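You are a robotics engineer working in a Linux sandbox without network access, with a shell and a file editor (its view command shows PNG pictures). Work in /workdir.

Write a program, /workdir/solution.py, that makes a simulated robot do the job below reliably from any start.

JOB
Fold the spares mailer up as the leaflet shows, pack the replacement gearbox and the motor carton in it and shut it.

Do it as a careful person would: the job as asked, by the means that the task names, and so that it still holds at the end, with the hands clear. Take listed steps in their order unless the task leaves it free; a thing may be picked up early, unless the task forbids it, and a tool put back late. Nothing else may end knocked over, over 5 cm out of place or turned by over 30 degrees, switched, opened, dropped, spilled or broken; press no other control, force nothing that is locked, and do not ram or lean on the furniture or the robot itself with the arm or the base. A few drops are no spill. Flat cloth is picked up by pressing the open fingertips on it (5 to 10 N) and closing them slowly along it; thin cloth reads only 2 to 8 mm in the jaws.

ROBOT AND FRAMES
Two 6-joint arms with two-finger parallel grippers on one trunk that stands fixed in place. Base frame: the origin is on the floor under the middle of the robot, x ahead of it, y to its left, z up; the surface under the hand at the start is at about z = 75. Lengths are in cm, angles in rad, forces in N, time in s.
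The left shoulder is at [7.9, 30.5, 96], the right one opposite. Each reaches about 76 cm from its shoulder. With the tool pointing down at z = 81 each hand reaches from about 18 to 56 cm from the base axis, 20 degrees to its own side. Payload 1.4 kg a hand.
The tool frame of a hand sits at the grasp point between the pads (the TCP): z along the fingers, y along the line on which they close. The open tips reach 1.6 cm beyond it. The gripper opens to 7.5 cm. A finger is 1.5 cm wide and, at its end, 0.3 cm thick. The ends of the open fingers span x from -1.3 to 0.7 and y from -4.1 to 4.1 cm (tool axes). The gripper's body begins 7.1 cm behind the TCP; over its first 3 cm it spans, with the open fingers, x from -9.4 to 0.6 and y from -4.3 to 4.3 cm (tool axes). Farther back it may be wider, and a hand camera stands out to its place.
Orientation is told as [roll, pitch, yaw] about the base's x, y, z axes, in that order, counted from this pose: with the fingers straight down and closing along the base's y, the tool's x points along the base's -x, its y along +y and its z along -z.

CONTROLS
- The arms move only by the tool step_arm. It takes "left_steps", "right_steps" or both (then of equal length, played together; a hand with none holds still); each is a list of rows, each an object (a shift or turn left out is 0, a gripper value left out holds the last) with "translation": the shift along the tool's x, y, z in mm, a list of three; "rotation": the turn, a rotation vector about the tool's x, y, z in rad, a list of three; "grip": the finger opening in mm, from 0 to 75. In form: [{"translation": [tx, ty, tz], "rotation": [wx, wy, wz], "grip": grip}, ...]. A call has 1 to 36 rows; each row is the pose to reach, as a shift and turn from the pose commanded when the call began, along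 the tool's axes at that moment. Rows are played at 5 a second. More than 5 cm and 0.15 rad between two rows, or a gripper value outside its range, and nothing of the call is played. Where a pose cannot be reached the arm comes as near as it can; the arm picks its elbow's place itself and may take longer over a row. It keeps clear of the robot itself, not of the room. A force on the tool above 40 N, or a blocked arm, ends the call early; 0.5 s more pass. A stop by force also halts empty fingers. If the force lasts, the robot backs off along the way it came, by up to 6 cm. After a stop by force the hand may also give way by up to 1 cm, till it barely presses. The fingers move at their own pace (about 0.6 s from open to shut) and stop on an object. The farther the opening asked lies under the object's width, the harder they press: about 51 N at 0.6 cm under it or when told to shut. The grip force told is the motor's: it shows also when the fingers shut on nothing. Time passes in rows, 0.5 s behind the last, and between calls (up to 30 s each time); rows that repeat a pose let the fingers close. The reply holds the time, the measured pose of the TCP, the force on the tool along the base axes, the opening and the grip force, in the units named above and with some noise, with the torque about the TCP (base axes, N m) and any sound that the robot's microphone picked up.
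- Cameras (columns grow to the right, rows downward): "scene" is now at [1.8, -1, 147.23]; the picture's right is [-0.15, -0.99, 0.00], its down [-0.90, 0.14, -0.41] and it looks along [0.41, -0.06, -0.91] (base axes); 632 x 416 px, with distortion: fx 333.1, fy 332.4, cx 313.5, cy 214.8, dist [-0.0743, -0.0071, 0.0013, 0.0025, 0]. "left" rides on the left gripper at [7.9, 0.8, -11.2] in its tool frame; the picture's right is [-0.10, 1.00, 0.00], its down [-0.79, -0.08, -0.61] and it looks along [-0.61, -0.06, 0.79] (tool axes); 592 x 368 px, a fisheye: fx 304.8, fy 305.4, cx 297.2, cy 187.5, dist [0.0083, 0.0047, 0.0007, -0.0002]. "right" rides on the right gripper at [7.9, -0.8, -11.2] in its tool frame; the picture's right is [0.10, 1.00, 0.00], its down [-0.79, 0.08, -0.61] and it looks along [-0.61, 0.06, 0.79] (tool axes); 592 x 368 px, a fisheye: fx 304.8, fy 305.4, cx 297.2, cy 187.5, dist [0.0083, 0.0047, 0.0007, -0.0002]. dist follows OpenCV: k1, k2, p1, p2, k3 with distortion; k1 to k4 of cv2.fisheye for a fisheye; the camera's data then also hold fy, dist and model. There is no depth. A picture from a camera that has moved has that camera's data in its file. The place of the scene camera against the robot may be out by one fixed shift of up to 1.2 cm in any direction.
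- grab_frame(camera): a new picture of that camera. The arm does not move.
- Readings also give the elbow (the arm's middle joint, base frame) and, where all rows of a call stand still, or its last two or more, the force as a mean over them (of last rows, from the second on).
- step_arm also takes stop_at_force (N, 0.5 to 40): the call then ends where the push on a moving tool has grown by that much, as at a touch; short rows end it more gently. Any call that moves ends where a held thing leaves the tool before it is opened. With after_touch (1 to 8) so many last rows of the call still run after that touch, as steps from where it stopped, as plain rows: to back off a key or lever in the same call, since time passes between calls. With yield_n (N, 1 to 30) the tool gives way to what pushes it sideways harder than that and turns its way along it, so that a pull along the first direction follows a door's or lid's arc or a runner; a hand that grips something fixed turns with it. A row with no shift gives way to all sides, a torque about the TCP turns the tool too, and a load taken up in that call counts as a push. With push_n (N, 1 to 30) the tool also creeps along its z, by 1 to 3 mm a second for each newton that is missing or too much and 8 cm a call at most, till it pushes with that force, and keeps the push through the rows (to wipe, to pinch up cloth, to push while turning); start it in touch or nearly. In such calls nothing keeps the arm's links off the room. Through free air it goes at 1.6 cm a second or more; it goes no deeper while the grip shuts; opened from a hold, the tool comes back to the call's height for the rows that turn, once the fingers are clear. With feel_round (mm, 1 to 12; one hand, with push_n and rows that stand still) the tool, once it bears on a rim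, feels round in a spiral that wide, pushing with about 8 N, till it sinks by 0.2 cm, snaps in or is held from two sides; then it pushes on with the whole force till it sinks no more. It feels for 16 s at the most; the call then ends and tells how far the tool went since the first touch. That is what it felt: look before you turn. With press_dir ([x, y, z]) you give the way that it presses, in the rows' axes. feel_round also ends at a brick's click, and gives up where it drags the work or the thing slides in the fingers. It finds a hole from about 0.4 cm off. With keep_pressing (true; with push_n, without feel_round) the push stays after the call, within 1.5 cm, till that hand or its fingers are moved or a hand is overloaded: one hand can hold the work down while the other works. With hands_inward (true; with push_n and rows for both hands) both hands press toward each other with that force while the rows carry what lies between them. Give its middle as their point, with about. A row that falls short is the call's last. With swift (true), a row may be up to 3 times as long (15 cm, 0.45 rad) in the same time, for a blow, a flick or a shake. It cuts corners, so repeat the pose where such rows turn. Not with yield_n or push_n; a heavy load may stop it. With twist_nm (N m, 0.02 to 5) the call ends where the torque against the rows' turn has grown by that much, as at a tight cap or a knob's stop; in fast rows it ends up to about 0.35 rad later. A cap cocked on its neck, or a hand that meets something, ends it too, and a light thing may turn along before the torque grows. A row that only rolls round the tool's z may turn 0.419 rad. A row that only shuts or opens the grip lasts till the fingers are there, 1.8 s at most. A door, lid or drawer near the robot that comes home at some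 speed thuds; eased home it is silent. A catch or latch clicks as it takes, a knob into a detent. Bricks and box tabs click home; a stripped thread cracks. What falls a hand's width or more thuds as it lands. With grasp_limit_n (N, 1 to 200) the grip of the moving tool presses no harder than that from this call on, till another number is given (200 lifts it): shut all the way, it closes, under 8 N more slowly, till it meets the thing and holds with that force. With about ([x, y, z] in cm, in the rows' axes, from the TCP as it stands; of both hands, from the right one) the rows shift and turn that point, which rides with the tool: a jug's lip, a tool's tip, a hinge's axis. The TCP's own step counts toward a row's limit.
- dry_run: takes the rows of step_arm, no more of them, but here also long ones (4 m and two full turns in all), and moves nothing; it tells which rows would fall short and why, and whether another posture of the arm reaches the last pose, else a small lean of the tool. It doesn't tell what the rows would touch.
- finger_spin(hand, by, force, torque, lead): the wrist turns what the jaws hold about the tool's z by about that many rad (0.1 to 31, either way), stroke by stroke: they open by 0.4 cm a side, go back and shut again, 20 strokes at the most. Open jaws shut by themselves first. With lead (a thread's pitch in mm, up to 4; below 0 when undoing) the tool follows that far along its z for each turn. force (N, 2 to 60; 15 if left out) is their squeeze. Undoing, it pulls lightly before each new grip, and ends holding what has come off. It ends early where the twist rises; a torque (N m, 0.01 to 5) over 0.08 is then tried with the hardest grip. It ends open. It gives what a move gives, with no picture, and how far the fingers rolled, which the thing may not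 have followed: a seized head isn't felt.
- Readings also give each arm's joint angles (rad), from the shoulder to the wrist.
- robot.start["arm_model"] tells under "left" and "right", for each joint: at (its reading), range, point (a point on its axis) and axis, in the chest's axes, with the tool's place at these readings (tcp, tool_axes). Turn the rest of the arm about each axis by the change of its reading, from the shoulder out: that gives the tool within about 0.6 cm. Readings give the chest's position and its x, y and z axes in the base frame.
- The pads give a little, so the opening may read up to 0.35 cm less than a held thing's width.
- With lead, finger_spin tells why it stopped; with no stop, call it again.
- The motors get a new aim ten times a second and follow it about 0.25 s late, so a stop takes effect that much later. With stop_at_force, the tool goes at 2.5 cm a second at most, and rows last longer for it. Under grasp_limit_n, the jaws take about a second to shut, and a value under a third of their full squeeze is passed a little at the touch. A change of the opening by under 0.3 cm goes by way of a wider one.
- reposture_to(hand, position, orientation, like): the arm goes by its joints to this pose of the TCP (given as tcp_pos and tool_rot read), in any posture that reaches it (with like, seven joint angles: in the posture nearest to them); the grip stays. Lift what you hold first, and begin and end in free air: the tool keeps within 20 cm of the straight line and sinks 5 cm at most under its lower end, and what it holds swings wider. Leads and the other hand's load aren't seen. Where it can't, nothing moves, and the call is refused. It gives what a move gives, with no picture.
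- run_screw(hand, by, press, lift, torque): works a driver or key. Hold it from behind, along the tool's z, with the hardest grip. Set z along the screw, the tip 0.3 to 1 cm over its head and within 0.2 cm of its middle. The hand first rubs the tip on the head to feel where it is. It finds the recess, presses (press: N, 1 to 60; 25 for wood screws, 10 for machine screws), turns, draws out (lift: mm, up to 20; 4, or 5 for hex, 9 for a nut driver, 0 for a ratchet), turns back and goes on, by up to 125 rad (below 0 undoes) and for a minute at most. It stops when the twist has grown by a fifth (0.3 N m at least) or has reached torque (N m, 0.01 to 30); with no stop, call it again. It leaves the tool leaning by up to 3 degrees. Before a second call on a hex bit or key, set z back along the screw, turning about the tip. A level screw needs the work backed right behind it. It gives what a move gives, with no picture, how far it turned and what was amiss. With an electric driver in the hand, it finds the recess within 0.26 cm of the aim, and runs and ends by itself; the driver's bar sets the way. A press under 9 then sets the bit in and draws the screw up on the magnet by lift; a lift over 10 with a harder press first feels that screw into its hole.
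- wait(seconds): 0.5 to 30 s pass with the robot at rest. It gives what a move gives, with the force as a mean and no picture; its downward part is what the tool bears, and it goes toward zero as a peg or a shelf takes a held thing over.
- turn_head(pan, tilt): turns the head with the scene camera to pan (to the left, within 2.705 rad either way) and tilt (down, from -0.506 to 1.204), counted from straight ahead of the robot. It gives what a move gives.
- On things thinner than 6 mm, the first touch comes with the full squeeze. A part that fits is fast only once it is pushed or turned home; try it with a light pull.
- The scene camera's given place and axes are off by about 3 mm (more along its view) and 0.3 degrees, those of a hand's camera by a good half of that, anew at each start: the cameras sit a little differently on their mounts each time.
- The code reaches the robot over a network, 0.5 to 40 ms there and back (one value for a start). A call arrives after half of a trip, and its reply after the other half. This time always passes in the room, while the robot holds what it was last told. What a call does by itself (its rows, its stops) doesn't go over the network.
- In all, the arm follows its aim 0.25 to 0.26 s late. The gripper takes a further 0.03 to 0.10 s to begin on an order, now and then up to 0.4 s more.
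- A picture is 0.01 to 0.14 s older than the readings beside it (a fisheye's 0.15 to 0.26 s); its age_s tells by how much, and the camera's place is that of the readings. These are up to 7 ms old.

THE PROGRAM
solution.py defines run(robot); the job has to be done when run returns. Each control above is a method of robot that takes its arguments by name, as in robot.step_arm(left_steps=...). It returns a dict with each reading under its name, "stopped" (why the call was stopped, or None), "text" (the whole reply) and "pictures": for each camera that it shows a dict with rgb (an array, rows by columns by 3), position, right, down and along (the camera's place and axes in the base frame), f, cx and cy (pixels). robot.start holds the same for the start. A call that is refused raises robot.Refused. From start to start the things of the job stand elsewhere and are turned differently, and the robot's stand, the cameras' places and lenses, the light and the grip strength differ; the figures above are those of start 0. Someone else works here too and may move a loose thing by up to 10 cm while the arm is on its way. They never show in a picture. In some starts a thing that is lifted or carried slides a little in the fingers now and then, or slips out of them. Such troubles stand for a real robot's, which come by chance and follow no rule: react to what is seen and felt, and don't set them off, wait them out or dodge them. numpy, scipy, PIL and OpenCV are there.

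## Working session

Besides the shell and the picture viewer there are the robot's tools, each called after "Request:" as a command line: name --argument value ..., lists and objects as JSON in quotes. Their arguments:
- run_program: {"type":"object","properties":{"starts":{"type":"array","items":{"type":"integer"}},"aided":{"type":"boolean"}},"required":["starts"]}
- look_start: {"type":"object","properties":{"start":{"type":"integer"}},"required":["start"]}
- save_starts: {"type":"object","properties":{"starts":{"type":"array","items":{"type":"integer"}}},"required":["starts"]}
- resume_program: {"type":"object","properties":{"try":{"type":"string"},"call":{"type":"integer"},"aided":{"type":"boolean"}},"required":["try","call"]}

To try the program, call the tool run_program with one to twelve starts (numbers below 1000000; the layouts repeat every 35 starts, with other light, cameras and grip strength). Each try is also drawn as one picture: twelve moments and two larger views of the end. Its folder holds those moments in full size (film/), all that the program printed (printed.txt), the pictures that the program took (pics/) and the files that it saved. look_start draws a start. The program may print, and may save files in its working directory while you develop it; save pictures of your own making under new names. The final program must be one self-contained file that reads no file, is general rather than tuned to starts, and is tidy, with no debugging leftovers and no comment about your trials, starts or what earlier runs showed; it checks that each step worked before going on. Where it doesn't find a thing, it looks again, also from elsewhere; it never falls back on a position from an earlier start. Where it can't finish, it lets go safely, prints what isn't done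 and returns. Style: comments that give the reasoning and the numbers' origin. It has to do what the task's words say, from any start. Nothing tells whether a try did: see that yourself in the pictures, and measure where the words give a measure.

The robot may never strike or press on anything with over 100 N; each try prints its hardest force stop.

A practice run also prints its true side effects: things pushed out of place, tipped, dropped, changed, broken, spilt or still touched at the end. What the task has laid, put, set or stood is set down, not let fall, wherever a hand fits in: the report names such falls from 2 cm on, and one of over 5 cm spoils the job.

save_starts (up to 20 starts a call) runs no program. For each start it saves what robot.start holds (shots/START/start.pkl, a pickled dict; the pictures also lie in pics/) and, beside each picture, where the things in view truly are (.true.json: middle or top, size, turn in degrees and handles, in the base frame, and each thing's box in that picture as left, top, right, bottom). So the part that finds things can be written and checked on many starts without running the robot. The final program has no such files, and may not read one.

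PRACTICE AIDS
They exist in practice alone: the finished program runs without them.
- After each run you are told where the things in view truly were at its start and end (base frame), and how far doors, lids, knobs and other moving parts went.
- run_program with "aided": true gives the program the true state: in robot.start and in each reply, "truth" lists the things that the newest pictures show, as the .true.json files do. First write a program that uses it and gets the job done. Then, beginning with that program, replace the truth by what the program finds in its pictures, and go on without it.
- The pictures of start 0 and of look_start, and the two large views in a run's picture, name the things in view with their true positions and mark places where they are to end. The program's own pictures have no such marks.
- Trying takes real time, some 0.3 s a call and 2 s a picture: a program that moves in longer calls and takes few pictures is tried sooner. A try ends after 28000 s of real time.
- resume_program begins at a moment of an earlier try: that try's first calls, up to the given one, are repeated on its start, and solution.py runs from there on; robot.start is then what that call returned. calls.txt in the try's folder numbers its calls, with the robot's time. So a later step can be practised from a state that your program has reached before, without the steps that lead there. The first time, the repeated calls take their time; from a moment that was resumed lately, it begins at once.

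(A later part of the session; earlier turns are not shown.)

Request:
run_program --starts '[212,213,214,215,216,217,218,219,220,221,222,223]' --aided true

```text
start 212: the program ran to its end; ended at 624 s after 353 calls; force stops 0; side effects: none; picture: runs/066_start212/film.png
truly, at the start (base frame, cm): spares mailer middle [46.0, -7.8, 75.1], turned -12.0 degrees; replacement gearbox middle [43.7, 30.2, 76.0], turned -153.0 degrees; spares mailer inside top [46.1, -7.4, 75.3], turned -12.0 degrees; motor carton middle [50.8, -25.0, 76.0], turned 167.0 degrees; spares mailer left lid wing middle [39.4, 8.9, 75.1], turned to 0.0 degrees (shut 90.0, open 0.0); spares mailer left back ear middle [37.2, 1.6, 75.1], turned to 0.0 degrees (shut 90.0, open 0.0); spares mailer left inner wall middle [28.1, -4.2, 75.1], turned to -0.0 degrees (shut 90.0, open 0.0); spares mailer left wall top middle [31.2, -4.8, 75.1], turned to -0.0 degrees (shut 90.0, open 0.0); spares mailer left outer wall middle [34.4, -5.4, 75.1], turned to -0.0 degrees (shut 90.0, open 0.0); spares mailer lid middle [49.0, 6.9, 75.1], turned to -0.0 degrees (shut 90.0, open 0.0); spares mailer back wall middle [47.5, -0.3, 75.1], turned to -0.0 degrees (shut 90.0, open 0.0); spares mailer tuck flap middle [50.4, 13.9, 75.1], turned to -0.0 degrees (shut 90.0, open 0.0); spares mailer left front ear middle [34.2, -13.0, 75.1], turned to -0.0 degrees (shut 90.0, open 0.0); spares mailer right lid wing middle [58.6, 4.9, 75.1], turned to 0.0 degrees (shut 90.0, open 0.0); spares mailer front wall middle [44.5, -15.2, 75.1], turned to 0.0 degrees (shut 90.0, open 0.0); spares mailer right back ear middle [57.8, -2.6, 75.1], turned to 0.0 degrees (shut 90.0, open 0.0)
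truly, at the end (base frame, cm): spares mailer middle [40.6, -0.4, 75.1], turned 178.0 degrees; replacement gearbox middle [40.7, -3.6, 76.3], turned -3.0 degrees; spares mailer inside top [40.6, -0.8, 75.3], turned 178.0 degrees; spares mailer right wall top middle [32.1, -0.1, 81.1], turned to 79.6 degrees (shut 90.0, open 0.0); spares mailer front wall middle [40.8, 4.1, 78.1], turned to 91.2 degrees (shut 90.0, open 0.0); spares mailer tuck flap middle [40.8, 3.8, 78.0], turned to 85.8 degrees (shut 90.0, open 0.0); spares mailer back wall middle [40.4, -5.1, 78.1], turned to 89.4 degrees (shut 90.0, open 0.0); spares mailer right back ear middle [32.0, -2.8, 78.0], turned to 89.4 degrees (shut 90.0, open 0.0); spares mailer right outer wall middle [31.8, -0.1, 78.1], turned to 89.6 degrees (shut 90.0, open 0.0); spares mailer right lid wing middle [33.1, -0.5, 78.7], turned to 95.0 degrees (shut 90.0, open 0.0); spares mailer lid middle [40.6, -0.7, 80.8], turned to 93.6 degrees (shut 90.0, open 0.0)
truly, parts that move: spares mailer left lid wing turns from 90 (shut) to 0 (open) degrees: 0 at the start, 0 to 165.2 on the way, 96.5 at the end; spares mailer left back ear turns from 90 (shut) to 0 (open) degrees: 0 at the start, -12.4 to 141.9 on the way, 89.4 at the end; spares mailer left inner wall turns from 90 (shut) to 0 (open) degrees: -0 at the start, -0 to 112.2 on the way, 99.5 at the end; spares mailer left wall top turns from 90 (shut) to 0 (open) degrees: -0 at the start, -0 to 92 on the way, 79.7 at the end; spares mailer left outer wall turns from 90 (shut) to 0 (open) degrees: -0 at the start, -0 to 90.5 on the way, 89.6 at the end; spares mailer lid turns from 90 (shut) to 0 (open) degrees: -0 at the start, -10.4 to 95.9 on the way, 93.6 at the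 end; spares mailer back wall turns from 90 (shut) to 0 (open) degrees: -0 at the start, -0 to 142.1 on the way, 89.4 at the end; spares mailer tuck flap turns from 90 (shut) to 0 (open) degrees: -0 at the start, -1.3 to 121.8 on the way, 85.8 at the end
The mailer is folded, packed and shut.

start 213: the program ran to its end; ended at 645 s after 359 calls; force stops 0; side effects: none; picture: runs/066_start213/film.png
truly, at the start (base frame, cm): spares mailer middle [45.5, -6.8, 75.1], turned -86.0 degrees; replacement gearbox middle [62.4, 14.2, 76.0], turned -137.0 degrees; spares mailer inside top [45.9, -6.8, 75.3], turned -86.0 degrees; motor carton middle [56.8, -23.5, 76.0], turned -128.0 degrees; packing box middle [3.0, 63.0, 79.0], turned 3.0 degrees; packing box lid middle [2.5, 72.0, 89.0], turned to 105.0 degrees (shut 0.0, open 120.0); spares mailer left inner wall middle [44.1, 11.4, 75.1], turned to -0.0 degrees (shut 90.0, open 0.0); spares mailer right inner wall middle [46.9, -25.0, 75.1], turned to -0.0 degrees (shut 90.0, open 0.0); spares mailer right front ear middle [38.9, -17.8, 75.1], turned to -0.0 degrees (shut 90.0, open 0.0); spares mailer left wall top middle [44.4, 8.3, 75.1], turned to -0.0 degrees (shut 90.0, open 0.0); spares mailer right wall top middle [46.6, -21.8, 75.1], turned to -0.0 degrees (shut 90.0, open 0.0)
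truly, at the end (base frame, cm): spares mailer middle [40.5, 0.2, 75.1], turned 177.0 degrees; replacement gearbox middle [40.7, -3.0, 76.3], turned -3.0 degrees; spares mailer inside top [40.5, -0.2, 75.3], turned 177.0 degrees; spares mailer right wall top middle [32.0, 0.7, 81.1], turned to 79.7 degrees (shut 90.0, open 0.0); spares mailer front wall middle [40.8, 4.8, 78.1], turned to 91.3 degrees (shut 90.0, open 0.0); spares mailer tuck flap middle [40.7, 4.5, 78.0], turned to 85.7 degrees (shut 90.0, open 0.0); spares mailer back wall middle [40.2, -4.5, 78.1], turned to 89.3 degrees (shut 90.0, open 0.0); spares mailer right outer wall middle [31.7, 0.7, 78.1], turned to 89.6 degrees (shut 90.0, open 0.0); spares mailer right back ear middle [31.8, -1.9, 78.0], turned to 89.4 degrees (shut 90.0, open 0.0); spares mailer right lid wing middle [32.9, 0.3, 78.7], turned to 93.4 degrees (shut 90.0, open 0.0); spares mailer lid middle [40.5, 0.0, 80.8], turned to 93.6 degrees (shut 90.0, open 0.0); packing box middle [3.0, 63.0, 79.0], turned 3.0 degrees
truly, parts that move: packing box lid turns from 0 (shut) to 120 (open) degrees: 105 at the start, 105 to 105 on the way, 105 at the end; spares mailer left inner wall turns from 90 (shut) to 0 (open) degrees: -0 at the start, -0 to 110.8 on the way, 100 at the end; spares mailer right inner wall turns from 90 (shut) to 0 (open) degrees: -0 at the start, -0 to 109.9 on the way, 99.4 at the end; spares mailer right front ear turns from 90 (shut) to 0 (open) degrees: -0 at the start, -24.1 to 145.6 on the way, 89.4 at the end; spares mailer left wall top turns from 90 (shut) to 0 (open) degrees: -0 at the start, -0 to 92.1 on the way, 79.2 at the end; spares mailer right wall top turns from 90 (shut) to 0 (open) degrees: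 -0 at the start, -0 to 92.5 on the way, 79.7 at the end; spares mailer right outer wall turns from 90 (shut) to 0 (open) degrees: -0 at the start, -0 to 90.4 on the way, 89.6 at the end; spares mailer front wall turns from 90 (shut) to 0 (open) degrees: 0 at the start, 0 to 146.9 on the way, 91.3 at the end
The mailer is folded, packed and shut.

start 214: the program ran to its end; ended at 601 s after 327 calls; force stops 0; side effects: none; picture: runs/066_start214/film.png
truly, at the start (base frame, cm): spares mailer middle [46.8, 17.5, 75.1], turned -99.0 degrees; replacement gearbox middle [51.3, 46.2, 76.0], turned -50.0 degrees; spares mailer inside top [47.2, 17.4, 75.3], turned -99.0 degrees; motor carton middle [57.0, -23.5, 76.0], turned 174.0 degrees; spares mailer front wall middle [39.3, 18.7, 75.1], turned to 0.0 degrees (shut 90.0, open 0.0); spares mailer left front ear middle [41.2, 29.1, 75.1], turned to -0.0 degrees (shut 90.0, open 0.0); spares mailer right front ear middle [37.8, 8.3, 75.1], turned to -0.0 degrees (shut 90.0, open 0.0); spares mailer left outer wall middle [48.7, 29.1, 75.1], turned to -0.0 degrees (shut 90.0, open 0.0); spares mailer left wall top middle [49.2, 32.4, 75.1], turned to -0.0 degrees (shut 90.0, open 0.0); spares mailer left inner wall middle [49.8, 35.5, 75.1], turned to -0.0 degrees (shut 90.0, open 0.0); spares mailer right outer wall middle [44.9, 5.8, 75.1], turned to -0.0 degrees (shut 90.0, open 0.0); spares mailer back wall middle [54.3, 16.3, 75.1], turned to -0.0 degrees (shut 90.0, open 0.0); spares mailer left back ear middle [55.9, 26.6, 75.1], turned to 0.0 degrees (shut 90.0, open 0.0); spares mailer right wall top middle [44.4, 2.6, 75.1], turned to -0.0 degrees (shut 90.0, open 0.0);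 spares mailer right inner wall middle [43.9, -0.6, 75.1], turned to -0.0 degrees (shut 90.0, open 0.0); spares mailer right back ear middle [52.5, 5.9, 75.1], turned to 0.0 degrees (shut 90.0, open 0.0)
truly, at the end (base frame, cm): replacement gearbox middle [40.5, -2.7, 76.3], turned -175.0 degrees; spares mailer inside top [40.4, 0.0, 75.3], turned -177.0 degrees; spares mailer front wall middle [40.1, 5.1, 78.1], turned to 89.1 degrees (shut 90.0, open 0.0); spares mailer tuck flap middle [40.1, 4.8, 78.0], turned to 87.9 degrees (shut 90.0, open 0.0); spares mailer back wall middle [40.6, -4.1, 78.1], turned to 91.3 degrees (shut 90.0, open 0.0); spares mailer right wall top middle [31.8, -0.1, 81.1], turned to 80.1 degrees (shut 90.0, open 0.0); spares mailer right lid wing middle [32.9, -0.2, 78.7], turned to 95.2 degrees (shut 90.0, open 0.0); spares mailer lid middle [40.4, 0.4, 80.8], turned to 91.7 degrees (shut 90.0, open 0.0); spares mailer right inner wall middle [32.2, 0.0, 78.3], turned to 99.1 degrees (shut 90.0, open 0.0); spares mailer right outer wall middle [31.5, -0.1, 78.1], turned to 89.6 degrees (shut 90.0, open 0.0)
truly, parts that move: spares mailer front wall turns from 90 (shut) to 0 (open) degrees: 0 at the start, 0 to 144.1 on the way, 89.1 at the end; spares mailer left front ear turns from 90 (shut) to 0 (open) degrees: -0 at the start, -16.8 to 147.3 on the way, 89.3 at the end; spares mailer right front ear turns from 90 (shut) to 0 (open) degrees: -0 at the start, -16.8 to 146.5 on the way, 89.4 at the end; spares mailer left outer wall turns from 90 (shut) to 0 (open) degrees: -0 at the start, -0 to 90.4 on the way, 89.6 at the end; spares mailer left wall top turns from 90 (shut) to 0 (open) degrees: -0 at the start, -0 to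 94.6 on the way, 82 at the end; spares mailer left inner wall turns from 90 (shut) to 0 (open) degrees: -0 at the start, -0 to 104.2 on the way, 97.3 at the end; spares mailer right outer wall turns from 90 (shut) to 0 (open) degrees: -0 at the start, -1 to 90.4 on the way, 89.6 at the end; spares mailer back wall turns from 90 (shut) to 0 (open) degrees: -0 at the start, -0 to 142.7 on the way, 91.3 at the end
The mailer is folded, packed and shut.

start 215: the program ran to its end; ended at 644 s after 360 calls; force stops 0; side effects: none; picture: runs/066_start215/film.png
truly, at the start (base frame, cm): spares mailer middle [47.5, 0.9, 75.1], turned -53.0 degrees; replacement gearbox middle [46.3, 30.6, 76.0], turned 145.0 degrees; spares mailer inside top [47.8, 1.1, 75.3], turned -53.0 degrees; motor carton middle [49.5, -35.0, 76.0], turned -99.0 degrees; spares mailer left inner wall middle [36.5, 15.5, 75.1], turned to -0.0 degrees (shut 90.0, open 0.0); spares mailer left wall top middle [38.4, 12.9, 75.1], turned to -0.0 degrees (shut 90.0, open 0.0); spares mailer left front ear middle [35.3, 4.8, 75.1], turned to -0.0 degrees (shut 90.0, open 0.0); spares mailer left outer wall middle [40.4, 10.3, 75.1], turned to -0.0 degrees (shut 90.0, open 0.0); spares mailer front wall middle [41.5, -3.7, 75.1], turned to 0.0 degrees (shut 90.0, open 0.0); spares mailer left back ear middle [47.1, 13.7, 75.1], turned to 0.0 degrees (shut 90.0, open 0.0); spares mailer right front ear middle [47.9, -12.0, 75.1], turned to -0.0 degrees (shut 90.0, open 0.0); spares mailer left lid wing middle [53.6, 17.8, 75.1], turned to 0.0 degrees (shut 90.0, open 0.0); spares mailer back wall middle [53.6, 5.5, 75.1], turned to -0.0 degrees (shut 90.0, open 0.0);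 spares mailer right outer wall middle [54.6, -8.5, 75.1], turned to -0.0 degrees (shut 90.0, open 0.0); spares mailer right wall top middle [56.6, -11.2, 75.1], turned to -0.0 degrees (shut 90.0, open 0.0); spares mailer right inner wall middle [58.5, -13.7, 75.1], turned to -0.0 degrees (shut 90.0, open 0.0)
truly, at the end (base frame, cm): spares mailer middle [40.8, 0.7, 75.1], turned 179.0 degrees; replacement gearbox middle [41.0, -2.5, 76.3], turned -2.0 degrees; spares mailer inside top [40.7, 0.3, 75.3], turned 179.0 degrees; spares mailer front wall middle [40.8, 5.2, 78.1], turned to 91.2 degrees (shut 90.0, open 0.0); spares mailer right wall top middle [32.2, 0.8, 81.1], turned to 80.3 degrees (shut 90.0, open 0.0); spares mailer tuck flap middle [40.8, 4.9, 78.0], turned to 85.8 degrees (shut 90.0, open 0.0); spares mailer back wall middle [40.7, -4.0, 78.1], turned to 89.4 degrees (shut 90.0, open 0.0); spares mailer right back ear middle [32.2, -1.9, 78.0], turned to 89.4 degrees (shut 90.0, open 0.0); spares mailer right inner wall middle [32.6, 0.8, 78.3], turned to 98.9 degrees (shut 90.0, open 0.0); spares mailer right outer wall middle [31.9, 0.8, 78.1], turned to 89.6 degrees (shut 90.0, open 0.0); spares mailer right lid wing middle [33.2, 0.4, 78.7], turned to 92.8 degrees (shut 90.0, open 0.0); spares mailer lid middle [40.8, 0.4, 80.8], turned to 93.6 degrees (shut 90.0, open 0.0)
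truly, parts that move: spares mailer left inner wall turns from 90 (shut) to 0 (open) degrees: -0 at the start, -0 to 109.9 on the way, 99.5 at the end; spares mailer left wall top turns from 90 (shut) to 0 (open) degrees: -0 at the start, -0 to 92.4 on the way, 79.6 at the end; spares mailer left front ear turns from 90 (shut) to 0 (open) degrees: -0 at the start, -23.8 to 149.3 on the way, 89.4 at the end; spares mailer left outer wall turns from 90 (shut) to 0 (open) degrees: -0 at the start, -1.3 to 90.4 on the way, 89.6 at the end; spares mailer front wall turns from 90 (shut) to 0 (open) degrees: 0 at the start, 0 to 146.7 on the way, 91.2 at the end; spares mailer left back ear turns from 90 (shut) to 0 (open) degrees: 0 at the start, -14.6 to 151.1 on the way, 89.4 at the end; spares mailer right front ear turns from 90 (shut) to 0 (open) degrees: -0 at the start, -23.8 to 151.3 on the way, 89.3 at the end; spares mailer left lid wing turns from 90 (shut) to 0 (open) degrees: 0 at the start, 0 to 165.6 on the way, 96.2 at the end
The mailer is folded, packed and shut.

start 216: the program ran to its end; ended at 36 s after 38 calls; force stops 0; side effects: none; picture: runs/066_start216/film.png
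truly, at the start (base frame, cm): spares mailer middle [47.6, -5.0, 75.1], turned -65.0 degrees; replacement gearbox middle [59.5, 19.9, 76.0], turned -18.0 degrees; spares mailer inside top [47.9, -4.8, 75.3], turned -65.0 degrees; motor carton middle [41.7, -31.9, 76.0], turned -96.0 degrees; spares mailer right front ear middle [45.4, -17.7, 75.1], turned to -0.0 degrees (shut 90.0, open 0.0); spares mailer front wall middle [40.7, -8.3, 75.1], turned to 0.0 degrees (shut 90.0, open 0.0); spares mailer right outer wall middle [52.6, -15.7, 75.1], turned to -0.0 degrees (shut 90.0, open 0.0); spares mailer right wall top middle [54.1, -18.6, 75.1], turned to -0.0 degrees (shut 90.0, open 0.0); spares mailer right inner wall middle [55.4, -21.5, 75.1], turned to -0.0 degrees (shut 90.0, open 0.0); spares mailer left front ear middle [36.3, 1.3, 75.1], turned to -0.0 degrees (shut 90.0, open 0.0); spares mailer right back ear middle [58.8, -11.3, 75.1], turned to 0.0 degrees (shut 90.0, open 0.0); spares mailer left outer wall middle [42.5, 5.7, 75.1], turned to -0.0 degrees (shut 90.0, open 0.0); spares mailer back wall middle [54.4, -1.7, 75.1], turned to -0.0 degrees (shut 90.0, open 0.0); packing box middle [-2.0, 58.0, 79.0], turned 3.0 degrees; packing box lid middle [-2.5, 67.0, 89.0], turned to 105.0 degrees (shut 0.0, open 120.0); spares mailer left wall top middle [41.1, 8.6, 75.1], turned to -0.0 degrees (shut 90.0, open 0.0)
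truly, at the end (base frame, cm): spares mailer middle [47.6, -5.0, 75.1], turned -65.0 degrees; replacement gearbox middle [59.5, 19.9, 76.0], turned -18.0 degrees; spares mailer inside top [47.9, -4.8, 75.3], turned -65.0 degrees; motor carton middle [41.7, -31.9, 76.0], turned -96.0 degrees; spares mailer right front ear middle [45.4, -17.7, 75.1], turned to -0.0 degrees (shut 90.0, open 0.0); spares mailer left inner wall middle [39.7, 11.5, 75.1], turned to -0.0 degrees (shut 90.0, open 0.0); spares mailer left wall top middle [41.1, 8.6, 75.1], turned to -0.0 degrees (shut 90.0, open 0.0); spares mailer front wall middle [40.7, -8.3, 75.1], turned to 0.0 degrees (shut 90.0, open 0.0); spares mailer right inner wall middle [55.4, -21.5, 75.1], turned to -0.0 degrees (shut 90.0, open 0.0); spares mailer right wall top middle [54.1, -18.6, 75.1], turned to -0.0 degrees (shut 90.0, open 0.0); spares mailer right outer wall middle [52.6, -15.7, 75.1], turned to -0.0 degrees (shut 90.0, open 0.0); spares mailer left outer wall middle [42.5, 5.7, 75.1], turned to -0.0 degrees (shut 90.0, open 0.0); spares mailer left back ear middle [49.8, 7.7, 75.1], turned to 0.0 degrees (shut 90.0, open 0.0)
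truly, parts that move: spares mailer right front ear turns from 90 (shut) to 0 (open) degrees: -0 at the start, -0 to -0 on the way, -0 at the end; spares mailer front wall turns from 90 (shut) to 0 (open) degrees: 0 at the start, 0 to 0 on the way, 0 at the end; spares mailer right outer wall turns from 90 (shut) to 0 (open) degrees: -0 at the start, -0 to -0 on the way, -0 at the end; spares mailer right wall top turns from 90 (shut) to 0 (open) degrees: -0 at the start, -0 to -0 on the way, -0 at the end; spares mailer right inner wall turns from 90 (shut) to 0 (open) degrees: -0 at the start, -0 to -0 on the way, -0 at the end; spares mailer left front ear turns from 90 (shut) to 0 (open) degrees: -0 at the start, -0 to -0 on the way, -0 at the end; spares mailer right back ear turns from 90 (shut) to 0 (open) degrees: 0 at the start, 0 to 0 on the way, 0 at the end; spares mailer left outer wall turns from 90 (shut) to 0 (open) degrees: -0 at the start, -0 to -0 on the way, -0 at the end
Could not find the mailer: the mailer doesn't look as it should.
Not done either: lay the blank square, raise the long walls, turn the box to the robot, fold the left ears, fold the right ears, roll the right wall, roll the left wall, fold the left wing, fold the right wing, pack the gearbox, pack the motor carton, see that the gearbox still lies clear of the wings, see that the wings still clear the walls, fold the tuck flap, lower the lid, shut the lid

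start 217: the program ran to its end; ended at 616 s after 356 calls; force stops 0; side effects: none; picture: runs/066_start217/film.png
truly, at the start (base frame, cm): spares mailer middle [42.1, -0.5, 75.1], turned -25.0 degrees; replacement gearbox middle [33.1, 49.5, 76.0], turned 170.0 degrees; spares mailer inside top [42.3, -0.1, 75.3], turned -25.0 degrees; motor carton middle [32.4, -18.2, 76.0], turned 41.0 degrees; spares mailer left lid wing middle [39.5, 17.3, 75.1], turned to 0.0 degrees (shut 90.0, open 0.0); clipboard middle [40.5, 81.0, 75.9], turned -84.0 degrees; spares mailer front wall middle [38.9, -7.3, 75.1], turned to 0.0 degrees (shut 90.0, open 0.0); spares mailer right front ear middle [48.5, -11.7, 75.1], turned to -0.0 degrees (shut 90.0, open 0.0)
truly, at the end (base frame, cm): spares mailer middle [40.7, 0.8, 75.1], turned 179.0 degrees; replacement gearbox middle [40.9, -2.4, 76.3], turned -1.0 degrees; spares mailer inside top [40.7, 0.4, 75.3], turned 179.0 degrees; spares mailer front wall middle [40.8, 5.4, 78.1], turned to 90.9 degrees (shut 90.0, open 0.0); spares mailer right wall top middle [32.2, 1.0, 81.1], turned to 78.9 degrees (shut 90.0, open 0.0); spares mailer tuck flap middle [40.8, 5.1, 78.0], turned to 86.1 degrees (shut 90.0, open 0.0); spares mailer back wall middle [40.6, -3.9, 78.1], turned to 89.7 degrees (shut 90.0, open 0.0); spares mailer right back ear middle [32.2, -1.7, 78.0], turned to 89.4 degrees (shut 90.0, open 0.0); spares mailer right inner wall middle [32.6, 1.0, 78.3], turned to 100.2 degrees (shut 90.0, open 0.0); spares mailer right outer wall middle [31.9, 1.0, 78.1], turned to 89.6 degrees (shut 90.0, open 0.0); spares mailer right lid wing middle [33.2, 0.6, 78.7], turned to 93.7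 degrees (shut 90.0, open 0.0); spares mailer lid middle [40.7, 0.6, 80.8], turned to 93.3 degrees (shut 90.0, open 0.0)
truly, parts that move: spares mailer left lid wing turns from 90 (shut) to 0 (open) degrees: 0 at the start, 0 to 164.2 on the way, 96.2 at the end; spares mailer front wall turns from 90 (shut) to 0 (open) degrees: 0 at the start, 0 to 145.9 on the way, 90.9 at the end; spares mailer right front ear turns from 90 (shut) to 0 (open) degrees: -0 at the start, -21.6 to 140.8 on the way, 89.4 at the end; spares mailer left back ear turns from 90 (shut) to 0 (open) degrees: 0 at the start, -14 to 135.5 on the way, 89.4 at the end; spares mailer tuck flap turns from 90 (shut) to 0 (open) degrees: -0 at the start, -1.3 to 126.5 on the way, 86.1 at the end; spares mailer left inner wall turns from 90 (shut) to 0 (open) degrees: -0 at the start, -0 to 106.5 on the way, 99 at the end; spares mailer left wall top turns from 90 (shut) to 0 (open) degrees: -0 at the start, -0 to 88.6 on the way, 80.2 at the end; spares mailer lid turns from 90 (shut) to 0 (open) degrees: -0 at the start, -11.5 to 94.6 on the way, 93.3 at the end
The mailer is folded, packed and shut.

start 218: the program ran to its end; ended at 625 s after 358 calls; force stops 0; side effects: none; picture: runs/066_start218/film.png
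truly, at the start (base frame, cm): spares mailer middle [44.3, -7.6, 75.1], turned 18.0 degrees; replacement gearbox middle [36.2, 24.4, 76.0], turned -156.0 degrees; spares mailer inside top [44.2, -7.2, 75.3], turned 18.0 degrees; motor carton middle [26.4, -35.1, 76.0], turned -43.0 degrees; spares mailer left lid wing middle [30.3, 3.5, 75.1], turned to 0.0 degrees (shut 90.0, open 0.0); spares mailer left front ear middle [36.7, -18.0, 75.1], turned to -0.0 degrees (shut 90.0, open 0.0); spares mailer left back ear middle [32.0, -3.9, 75.1], turned to 0.0 degrees (shut 90.0, open 0.0); spares mailer lid middle [39.6, 6.7, 75.1], turned to -0.0 degrees (shut 90.0, open 0.0); spares mailer left outer wall middle [33.2, -11.3, 75.1], turned to -0.0 degrees (shut 90.0, open 0.0); spares mailer tuck flap middle [37.4, 13.4, 75.1], turned to -0.0 degrees (shut 90.0, open 0.0); spares mailer left wall top middle [30.0, -12.4, 75.1], turned to -0.0 degrees (shut 90.0, open 0.0); spares mailer front wall middle [46.7, -14.8, 75.1], turned to 0.0 degrees (shut 90.0, open 0.0); spares mailer left inner wall middle [27.0, -13.4, 75.1], turned to -0.0 degrees (shut 90.0, open 0.0); spares mailer back wall middle [41.9, -0.4, 75.1], turned to -0.0 degrees (shut 90.0, open 0.0); spares mailer right lid wing middle [48.9, 9.7, 75.1], turned to 0.0 degrees (shut 90.0, open 0.0); spares mailer right front ear middle [56.7, -11.4, 75.1], turned to -0.0 degrees (shut 90.0, open 0.0)
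truly, at the end (base frame, cm): spares mailer middle [40.3, -0.5, 75.1], turned -176.0 degrees; replacement gearbox middle [41.0, -3.6, 76.3], turned 3.0 degrees; spares mailer right back ear middle [32.0, -3.7, 77.9], turned to 89.4 degrees (shut 90.0, open 0.0); spares mailer right wall top middle [31.8, -1.1, 81.1], turned to 80.0 degrees (shut 90.0, open 0.0); spares mailer back wall middle [40.6, -5.1, 78.1], turned to 91.3 degrees (shut 90.0, open 0.0); spares mailer right lid wing middle [32.9, -1.2, 78.7], turned to 98.9 degrees (shut 90.0, open 0.0); spares mailer right outer wall middle [31.5, -1.1, 78.1], turned to 89.6 degrees (shut 90.0, open 0.0); spares mailer right inner wall middle [32.2, -1.1, 78.3], turned to 99.2 degrees (shut 90.0, open 0.0); spares mailer lid middle [40.3, -0.6, 80.8], turned to 91.7 degrees (shut 90.0, open 0.0); spares mailer front wall middle [40.0, 4.1, 78.1], turned to 89.1 degrees (shut 90.0, open 0.0); spares mailer tuck flap middle [40.0, 3.8, 78.0], turned to 87.9 degrees (shut 90.0, open 0.0)
truly, parts that move: spares mailer left lid wing turns from 90 (shut) to 0 (open) degrees: 0 at the start, 0 to 168.1 on the way, 98.2 at the end; spares mailer left front ear turns from 90 (shut) to 0 (open) degrees: -0 at the start, -14.2 to 153.5 on the way, 89.3 at the end; spares mailer left back ear turns from 90 (shut) to 0 (open) degrees: 0 at the start, -9.8 to 143 on the way, 89.4 at the end; spares mailer lid turns from 90 (shut) to 0 (open) degrees: -0 at the start, -10.2 to 91.7 on the way, 91.7 at the end; spares mailer left outer wall turns from 90 (shut) to 0 (open) degrees: -0 at the start, -0 to 90.5 on the way, 89.6 at the end; spares mailer tuck flap turns from 90 (shut) to 0 (open) degrees: -0 at the start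, -1 to 116.2 on the way, 87.9 at the end; spares mailer left wall top turns from 90 (shut) to 0 (open) degrees: -0 at the start, -0 to 93.1 on the way, 81 at the end; spares mailer front wall turns from 90 (shut) to 0 (open) degrees: 0 at the start, 0 to 143.3 on the way, 89.1 at the end
The mailer is folded, packed and shut.

start 219: the program ran to its end; ended at 614 s after 345 calls; force stops 0; side effects: none; picture: runs/066_start219/film.png
truly, at the start (base frame, cm): spares mailer middle [42.8, -5.8, 75.1], turned -8.0 degrees; replacement gearbox middle [40.0, 34.4, 76.0], turned -135.0 degrees; spares mailer inside top [42.9, -5.4, 75.3], turned -8.0 degrees; motor carton middle [39.2, -35.6, 76.0], turned 145.0 degrees; spares mailer left lid wing middle [35.2, 10.5, 75.1], turned to 0.0 degrees (shut 90.0, open 0.0); spares mailer left back ear middle [33.5, 3.1, 75.1], turned to 0.0 degrees (shut 90.0, open 0.0); spares mailer lid middle [44.9, 9.1, 75.1], turned to -0.0 degrees (shut 90.0, open 0.0); spares mailer tuck flap middle [46.0, 16.1, 75.1], turned to -0.0 degrees (shut 90.0, open 0.0); spares mailer left front ear middle [31.3, -11.7, 75.1], turned to -0.0 degrees (shut 90.0, open 0.0); spares mailer left wall top middle [27.9, -3.6, 75.1], turned to -0.0 degrees (shut 90.0, open 0.0); spares mailer back wall middle [43.9, 1.7, 75.1], turned to -0.0 degrees (shut 90.0, open 0.0); spares mailer left outer wall middle [31.1, -4.1, 75.1], turned to -0.0 degrees (shut 90.0, open 0.0); spares mailer left inner wall middle [24.7, -3.2, 75.1], turned to -0.0 degrees (shut 90.0, open 0.0); spares mailer front wall middle [41.7, -13.3, 75.1], turned to 0.0 degrees (shut 90.0, open 0.0); spares mailer right lid wing middle [54.7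, 7.6, 75.1], turned to 0.0 degrees (shut 90.0, open 0.0); spares mailer right front ear middle [52.1, -14.7, 75.1], turned to -0.0 degrees (shut 90.0, open 0.0)
truly, at the end (base frame, cm): spares mailer middle [40.8, -0.5, 75.1], turned 179.0 degrees; replacement gearbox middle [41.1, -3.7, 76.3], turned -1.0 degrees; spares mailer inside top [40.8, -0.9, 75.3], turned 179.0 degrees; spares mailer right back ear middle [32.3, -3.1, 78.0], turned to 89.4 degrees (shut 90.0, open 0.0); spares mailer right wall top middle [32.3, -0.4, 81.1], turned to 78.9 degrees (shut 90.0, open 0.0); spares mailer front wall middle [40.9, 4.1, 78.1], turned to 91.1 degrees (shut 90.0, open 0.0); spares mailer back wall middle [40.8, -5.2, 78.1], turned to 89.5 degrees (shut 90.0, open 0.0); spares mailer tuck flap middle [40.9, 3.8, 78.0], turned to 86.0 degrees (shut 90.0, open 0.0); spares mailer right lid wing middle [33.3, -0.8, 78.7], turned to 93.5 degrees (shut 90.0, open 0.0); spares mailer right inner wall middle [32.7, -0.4, 78.3], turned to 100.3 degrees (shut 90.0, open 0.0); spares mailer right outer wall middle [32.0, -0.4, 78.1], turned to 89.6 degrees (shut 90.0, open 0.0); spares mailer lid middle [40.8, -0.7, 80.8], turned to 93.4 degrees (shut 90.0, open 0.0)
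truly, parts that move: spares mailer left lid wing turns from 90 (shut) to 0 (open) degrees: 0 at the start, 0 to 159.5 on the way, 92.9 at the end; spares mailer left back ear turns from 90 (shut) to 0 (open) degrees: 0 at the start, -17.3 to 142.4 on the way, 89.4 at the end; spares mailer lid turns from 90 (shut) to 0 (open) degrees: -0 at the start, -11.3 to 97.8 on the way, 93.4 at the end; spares mailer tuck flap turns from 90 (shut) to 0 (open) degrees: -0 at the start, -1.5 to 118.3 on the way, 86 at the end; spares mailer left front ear turns from 90 (shut) to 0 (open) degrees: -0 at the start, -16.7 to 151 on the way, 89.3 at the end; spares mailer left wall top turns from 90 (shut) to 0 (open) degrees: -0 at the start, -0 to 90.5 on the way, 79.8 at the end; spares mailer back wall turns from 90 (shut) to 0 (open) degrees: -0 at the start, -0.1 to 143.9 on the way, 89.5 at the end; spares mailer left outer wall turns from 90 (shut) to 0 (open) degrees: -0 at the start, -0 to 90.5 on the way, 89.6 at the end
The mailer is folded, packed and shut.

start 220: the program ran to its end; ended at 632 s after 346 calls; force stops 0; side effects: none; picture: runs/066_start220/film.png
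truly, at the start (base frame, cm): spares mailer middle [47.6, 2.3, 75.1], turned -95.0 degrees; replacement gearbox middle [57.2, 41.5, 76.0], turned -157.0 degrees; spares mailer inside top [48.0, 2.3, 75.3], turned -95.0 degrees; motor carton middle [62.4, -22.6, 76.0], turned 107.0 degrees; spares mailer left front ear middle [41.2, 13.5, 75.1], turned to -0.0 degrees (shut 90.0, open 0.0); spares mailer front wall middle [40.0, 3.0, 75.1], turned to 0.0 degrees (shut 90.0, open 0.0); spares mailer left outer wall middle [48.7, 14.1, 75.1], turned to -0.0 degrees (shut 90.0, open 0.0); spares mailer left wall top middle [49.0, 17.4, 75.1], turned to -0.0 degrees (shut 90.0, open 0.0); spares mailer left inner wall middle [49.3, 20.5, 75.1], turned to -0.0 degrees (shut 90.0, open 0.0); spares mailer right front ear middle [39.2, -7.4, 75.1], turned to -0.0 degrees (shut 90.0, open 0.0); spares mailer left back ear middle [56.0, 12.1, 75.1], turned to 0.0 degrees (shut 90.0, open 0.0); spares mailer back wall middle [55.2, 1.6, 75.1], turned to -0.0 degrees (shut 90.0, open 0.0); spares mailer right inner wall middle [45.9, -15.9, 75.1], turned to -0.0 degrees (shut 90.0, open 0.0); spares mailer right outer wall middle [46.5, -9.4, 75.1], turned to -0.0 degrees (shut 90.0, open 0.0); spares mailer right wall top middle [46.2, -12.7, 75.1], turned to -0.0 degrees (shut 90.0, open 0.0); spares mailer left lid wing middle [63.4, 10.7, 75.1], turned to 0.0 degrees (shut 90.0, open 0.0)
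truly, at the end (base frame, cm): replacement gearbox middle [41.4, -3.9, 76.3], turned 5.0 degrees; spares mailer inside top [40.9, -1.2, 75.3], turned -175.0 degrees; spares mailer right wall top middle [32.4, -1.4, 81.1], turned to 81.9 degrees (shut 90.0, open 0.0); spares mailer front wall middle [40.5, 3.9, 78.1], turned to 89.1 degrees (shut 90.0, open 0.0); spares mailer back wall middle [41.2, -5.3, 78.1], turned to 91.3 degrees (shut 90.0, open 0.0); spares mailer right lid wing middle [33.3, -1.5, 78.7], turned to 92.8 degrees (shut 90.0, open 0.0); spares mailer right outer wall middle [32.0, -1.5, 78.1], turned to 89.6 degrees (shut 90.0, open 0.0); spares mailer lid middle [40.9, -0.8, 80.8], turned to 91.7 degrees (shut 90.0, open 0.0)
truly, parts that move: spares mailer left front ear turns from 90 (shut) to 0 (open) degrees: -0 at the start, -20.5 to 154.5 on the way, 89.4 at the end; spares mailer front wall turns from 90 (shut) to 0 (open) degrees: 0 at the start, 0 to 145.5 on the way, 89.1 at the end; spares mailer left outer wall turns from 90 (shut) to 0 (open) degrees: -0 at the start, -0 to 90.5 on the way, 89.6 at the end; spares mailer left wall top turns from 90 (shut) to 0 (open) degrees: -0 at the start, -0 to 93.5 on the way, 80.7 at the end; spares mailer left inner wall turns from 90 (shut) to 0 (open) degrees: -0 at the start, -0 to 110.3 on the way, 98.5 at the end; spares mailer right front ear turns from 90 (shut) to 0 (open) degrees: -0 at the start, -20.5 to 147.4 on the way, 89.3 at the end; spares mailer left back ear turns from 90 (shut) to 0 (open) degrees: 0 at the start, -16.8 to 137.5 on the way, 89.4 at the end; spares mailer back wall turns from 90 (shut) to 0 (open) degrees: -0 at the start, -0.1 to 143.7 on the way, 91.3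 at the end
The mailer is folded, packed and shut.

start 221: the program ran to its end; ended at 594 s after 326 calls; force stops 0; side effects: none; picture: runs/066_start221/film.png
truly, at the start (base frame, cm): spares mailer middle [47.4, -5.8, 75.1], turned -139.0 degrees; replacement gearbox middle [49.4, 38.7, 76.0], turned 166.0 degrees; spares mailer inside top [47.6, -6.1, 75.3], turned -139.0 degrees; motor carton middle [61.3, -41.2, 76.0], turned 12.0 degrees; packing box middle [3.0, 63.0, 79.0], turned 3.0 degrees; packing box lid middle [2.5, 72.0, 89.0], turned to 105.0 degrees (shut 0.0, open 120.0); spares mailer right inner wall middle [33.5, -17.7, 75.1], turned to -0.0 degrees (shut 90.0, open 0.0); spares mailer right wall top middle [35.9, -15.6, 75.1], turned to -0.0 degrees (shut 90.0, open 0.0); spares mailer right lid wing middle [49.7, -23.5, 75.1], turned to 0.0 degrees (shut 90.0, open 0.0); spares mailer right back ear middle [44.3, -18.3, 75.1], turned to 0.0 degrees (shut 90.0, open 0.0); spares mailer right outer wall middle [38.4, -13.4, 75.1], turned to -0.0 degrees (shut 90.0, open 0.0); clipboard middle [55.5, 71.0, 75.9], turned -84.0 degrees
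truly, at the end (base frame, cm): spares mailer middle [40.3, 0.6, 75.1], turned -179.0 degrees; replacement gearbox middle [41.0, -2.5, 76.3], turned 0.0 degrees; spares mailer inside top [40.3, 0.2, 75.3], turned -179.0 degrees; spares mailer back wall middle [40.4, -4.1, 78.1], turned to 89.3 degrees (shut 90.0, open 0.0); spares mailer right back ear middle [31.8, -2.2, 78.0], turned to 89.4 degrees (shut 90.0, open 0.0); spares mailer front wall middle [40.2, 5.2, 78.1], turned to 91.3 degrees (shut 90.0, open 0.0); spares mailer right front ear middle [31.8, 3.1, 77.9], turned to 89.4 degrees (shut 90.0, open 0.0); spares mailer tuck flap middle [40.2, 4.9, 78.0], turned to 85.8 degrees (shut 90.0, open 0.0); spares mailer right wall top middle [31.8, 0.5, 81.1], turned to 79.7 degrees (shut 90.0, open 0.0); spares mailer right lid wing middle [32.8, 0.1, 78.7], turned to 96.2 degrees (shut 90.0, open 0.0); spares mailer right inner wall middle [32.2, 0.5, 78.3], turned to 99.5 degrees (shut 90.0, open 0.0); spares mailer lid middle [40.3, 0.4, 80.8], turned to 93.6 degrees (shut 90.0, open 0.0); spares mailer right outer wall middle [31.5, 0.5, 78.1], turned to 89.6 degrees (shut 90.0, open 0.0); packing box middle [3.0, 63.0, 79.0], turned 3.0 degrees
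truly, parts that move: packing box lid turns from 0 (shut) to 120 (open) degrees: 105 at the start, 105 to 105 on the way, 105 at the end; spares mailer right inner wall turns from 90 (shut) to 0 (open) degrees: -0 at the start, -0 to 109.6 on the way, 99.5 at the end; spares mailer right wall top turns from 90 (shut) to 0 (open) degrees: -0 at the start, -0 to 94.5 on the way, 79.7 at the end; spares mailer right lid wing turns from 90 (shut) to 0 (open) degrees: 0 at the start, 0 to 164.8 on the way, 96.2 at the end; spares mailer right back ear turns from 90 (shut) to 0 (open) degrees: 0 at the start, -12.5 to 145.9 on the way, 89.4 at the end; spares mailer right outer wall turns from 90 (shut) to 0 (open) degrees: -0 at the start, -1.2 to 90.5 on the way, 89.6 at the end; spares mailer right front ear turns from 90 (shut) to 0 (open) degrees: -0 at the start, -15.9 to 152.4 on the way, 89.4 at the end; spares mailer back wall turns from 90 (shut) to 0 (open) degrees: -0 at the start, -0 to 142.2 on the way, 89.3 at the end
The mailer is folded, packed and shut.

start 222: the program ran to its end; ended at 643 s after 363 calls; force stops 0; side effects: none; picture: runs/066_start222/film.png
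truly, at the start (base frame, cm): spares mailer middle [37.8, -5.9, 75.1], turned -80.0 degrees; replacement gearbox middle [28.2, 34.2, 76.0], turned -94.0 degrees; spares mailer inside top [38.2, -5.9, 75.3], turned -80.0 degrees; motor carton middle [24.6, -21.1, 76.0], turned -100.0 degrees; spares mailer front wall middle [30.3, -7.2, 75.1], turned to 0.0 degrees (shut 90.0, open 0.0); spares mailer right front ear middle [32.2, -17.6, 75.1], turned to -0.0 degrees (shut 90.0, open 0.0); spares mailer right outer wall middle [39.8, -17.6, 75.1], turned to -0.0 degrees (shut 90.0, open 0.0); spares mailer right wall top middle [40.4, -20.8, 75.1], turned to -0.0 degrees (shut 90.0, open 0.0); spares mailer left front ear middle [28.6, 3.1, 75.1], turned to -0.0 degrees (shut 90.0, open 0.0); spares mailer left inner wall middle [34.6, 12.1, 75.1], turned to -0.0 degrees (shut 90.0, open 0.0); spares mailer back wall middle [45.3, -4.6, 75.1], turned to -0.0 degrees (shut 90.0, open 0.0); spares mailer right inner wall middle [40.9, -23.9, 75.1], turned to -0.0 degrees (shut 90.0, open 0.0); spares mailer right back ear middle [46.9, -15.0, 75.1], turned to 0.0 degrees (shut 90.0, open 0.0); spares mailer left wall top middle [35.2, 8.9, 75.1], turned to -0.0 degrees (shut 90.0, open 0.0); spares mailer left outer wall middle [35.7, 5.7, 75.1], turned to -0.0 degrees (shut 90.0, open 0.0); spares mailer left back ear middle [43.3, 5.7, 75.1], turned to 0.0 degrees (shut 90.0, open 0.0)
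truly, at the end (base frame, cm): replacement gearbox middle [41.7, -4.5, 76.3], turned 3.0 degrees; spares mailer right wall top middle [32.4, -1.8, 81.1], turned to 83.9 degrees (shut 90.0, open 0.0); spares mailer back wall middle [41.1, -6.0, 78.1], turned to 91.3 degrees (shut 90.0, open 0.0); spares mailer right lid wing middle [33.4, -1.9, 78.7], turned to 94.5 degrees (shut 90.0, open 0.0); spares mailer right outer wall middle [32.1, -1.8, 78.1], turned to 89.6 degrees (shut 90.0, open 0.0); spares mailer lid middle [40.9, -1.5, 80.8], turned to 91.7 degrees (shut 90.0, open 0.0); spares mailer front wall middle [40.8, 3.2, 78.1], turned to 89.1 degrees (shut 90.0, open 0.0)
truly, parts that move: spares mailer front wall turns from 90 (shut) to 0 (open) degrees: 0 at the start, 0 to 146.4 on the way, 89.1 at the end; spares mailer right front ear turns from 90 (shut) to 0 (open) degrees: -0 at the start, -22.9 to 154.1 on the way, 89.3 at the end; spares mailer right outer wall turns from 90 (shut) to 0 (open) degrees: -0 at the start, -0 to 90.5 on the way, 89.6 at the end; spares mailer right wall top turns from 90 (shut) to 0 (open) degrees: -0 at the start, -0 to 90.4 on the way, 83.9 at the end; spares mailer left front ear turns from 90 (shut) to 0 (open) degrees: -0 at the start, -22.9 to 153.7 on the way, 89.4 at the end; spares mailer left inner wall turns from 90 (shut) to 0 (open) degrees: -0 at the start, -0 to 109.7 on the way, 98.4 at the end; spares mailer back wall turns from 90 (shut) to 0 (open) degrees: -0 at the start, -0.1 to 144 on the way, 91.3 at the end; spares mailer right inner wall turns from 90 (shut) to 0 (open) degrees: -0 at the start, -0 to 111.1 on the way, 95.4 at the end
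The mailer is folded, packed and shut.

start 223: the program ran to its end; ended at 650 s after 381 calls; force stops 0; side effects: none; picture: runs/066_start223/film.png
truly, at the start (base frame, cm): spares mailer middle [35.3, -8.1, 75.1], turned 166.0 degrees; replacement gearbox middle [32.3, 19.0, 76.0], turned 24.0 degrees; spares mailer inside top [35.2, -8.5, 75.3], turned 166.0 degrees; motor carton middle [20.6, -37.5, 76.0], turned 146.0 degrees; spares mailer right front ear middle [26.9, 1.7, 75.1], turned to -0.0 degrees (shut 90.0, open 0.0); spares mailer lid middle [31.6, -22.7, 75.1], turned to -0.0 degrees (shut 90.0, open 0.0); spares mailer back wall middle [33.4, -15.5, 75.1], turned to -0.0 degrees (shut 90.0, open 0.0); spares mailer tuck flap middle [29.8, -29.6, 75.1], turned to -0.0 degrees (shut 90.0, open 0.0); spares mailer left lid wing middle [41.1, -25.1, 75.1], turned to 0.0 degrees (shut 90.0, open 0.0); spares mailer front wall middle [37.1, -0.8, 75.1], turned to 0.0 degrees (shut 90.0, open 0.0); spares mailer right outer wall middle [23.8, -5.2, 75.1], turned to -0.0 degrees (shut 90.0, open 0.0); spares mailer right lid wing middle [22.0, -20.2, 75.1], turned to 0.0 degrees (shut 90.0, open 0.0); spares mailer right wall top middle [20.7, -4.4, 75.1], turned to -0.0 degrees (shut 90.0, open 0.0); spares mailer left back ear middle [43.6, -17.9, 75.1], turned to 0.0 degrees (shut 90.0, open 0.0); spares mailer right inner wall middle [17.6, -3.6, 75.1], turned to -0.0 degrees (shut 90.0, open 0.0); spares mailer right back ear middle [23.3, -12.7, 75.1], turned to 0.0 degrees (shut 90.0, open 0.0)
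truly, at the end (base frame, cm): spares mailer middle [40.6, 1.0, 75.1], turned -176.0 degrees; replacement gearbox middle [40.7, -2.1, 76.3], turned -173.0 degrees; spares mailer inside top [40.6, 0.6, 75.3], turned -176.0 degrees; spares mailer right back ear middle [32.3, -2.1, 77.9], turned to 89.4 degrees (shut 90.0, open 0.0); spares mailer right wall top middle [32.1, 0.4, 81.1], turned to 81.1 degrees (shut 90.0, open 0.0); spares mailer back wall middle [40.9, -3.6, 78.1], turned to 91.3 degrees (shut 90.0, open 0.0); spares mailer front wall middle [40.3, 5.7, 78.1], turned to 89.1 degrees (shut 90.0, open 0.0); spares mailer tuck flap middle [40.3, 5.4, 78.0], turned to 87.9 degrees (shut 90.0, open 0.0); spares mailer right lid wing middle [33.3, 0.3, 78.7], turned to 100.2 degrees (shut 90.0, open 0.0); spares mailer right outer wall middle [31.7, 0.4, 78.1], turned to 89.6 degrees (shut 90.0, open 0.0); spares mailer right inner wall middle [32.5, 0.5, 78.3], turned to 98.1 degrees (shut 90.0, open 0.0); spares mailer lid middle [40.6, 0.9, 80.8], turned to 91.7 degrees (shut 90.0, open 0.0)
truly, parts that move: spares mailer right front ear turns from 90 (shut) to 0 (open) degrees: -0 at the start, -13.9 to 149.4 on the way, 89.4 at the end; spares mailer lid turns from 90 (shut) to 0 (open) degrees: -0 at the start, -12.1 to 91.7 on the way, 91.7 at the end; spares mailer back wall turns from 90 (shut) to 0 (open) degrees: -0 at the start, -0 to 143 on the way, 91.3 at the end; spares mailer tuck flap turns from 90 (shut) to 0 (open) degrees: -0 at the start, -0.5 to 116 on the way, 87.9 at the end; spares mailer left lid wing turns from 90 (shut) to 0 (open) degrees: 0 at the start, 0 to 161.7 on the way, 96 at the end; spares mailer front wall turns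 from 90 (shut) to 0 (open) degrees: 0 at the start, 0 to 142 on the way, 89.1 at the end; spares mailer right outer wall turns from 90 (shut) to 0 (open) degrees: -0 at the start, -0 to 90.4 on the way, 89.6 at the end; spares mailer right lid wing turns from 90 (shut) to 0 (open) degrees: 0 at the start, 0 to 168.1 on the way, 100.2 at the end
The mailer is folded, packed and shut.
```

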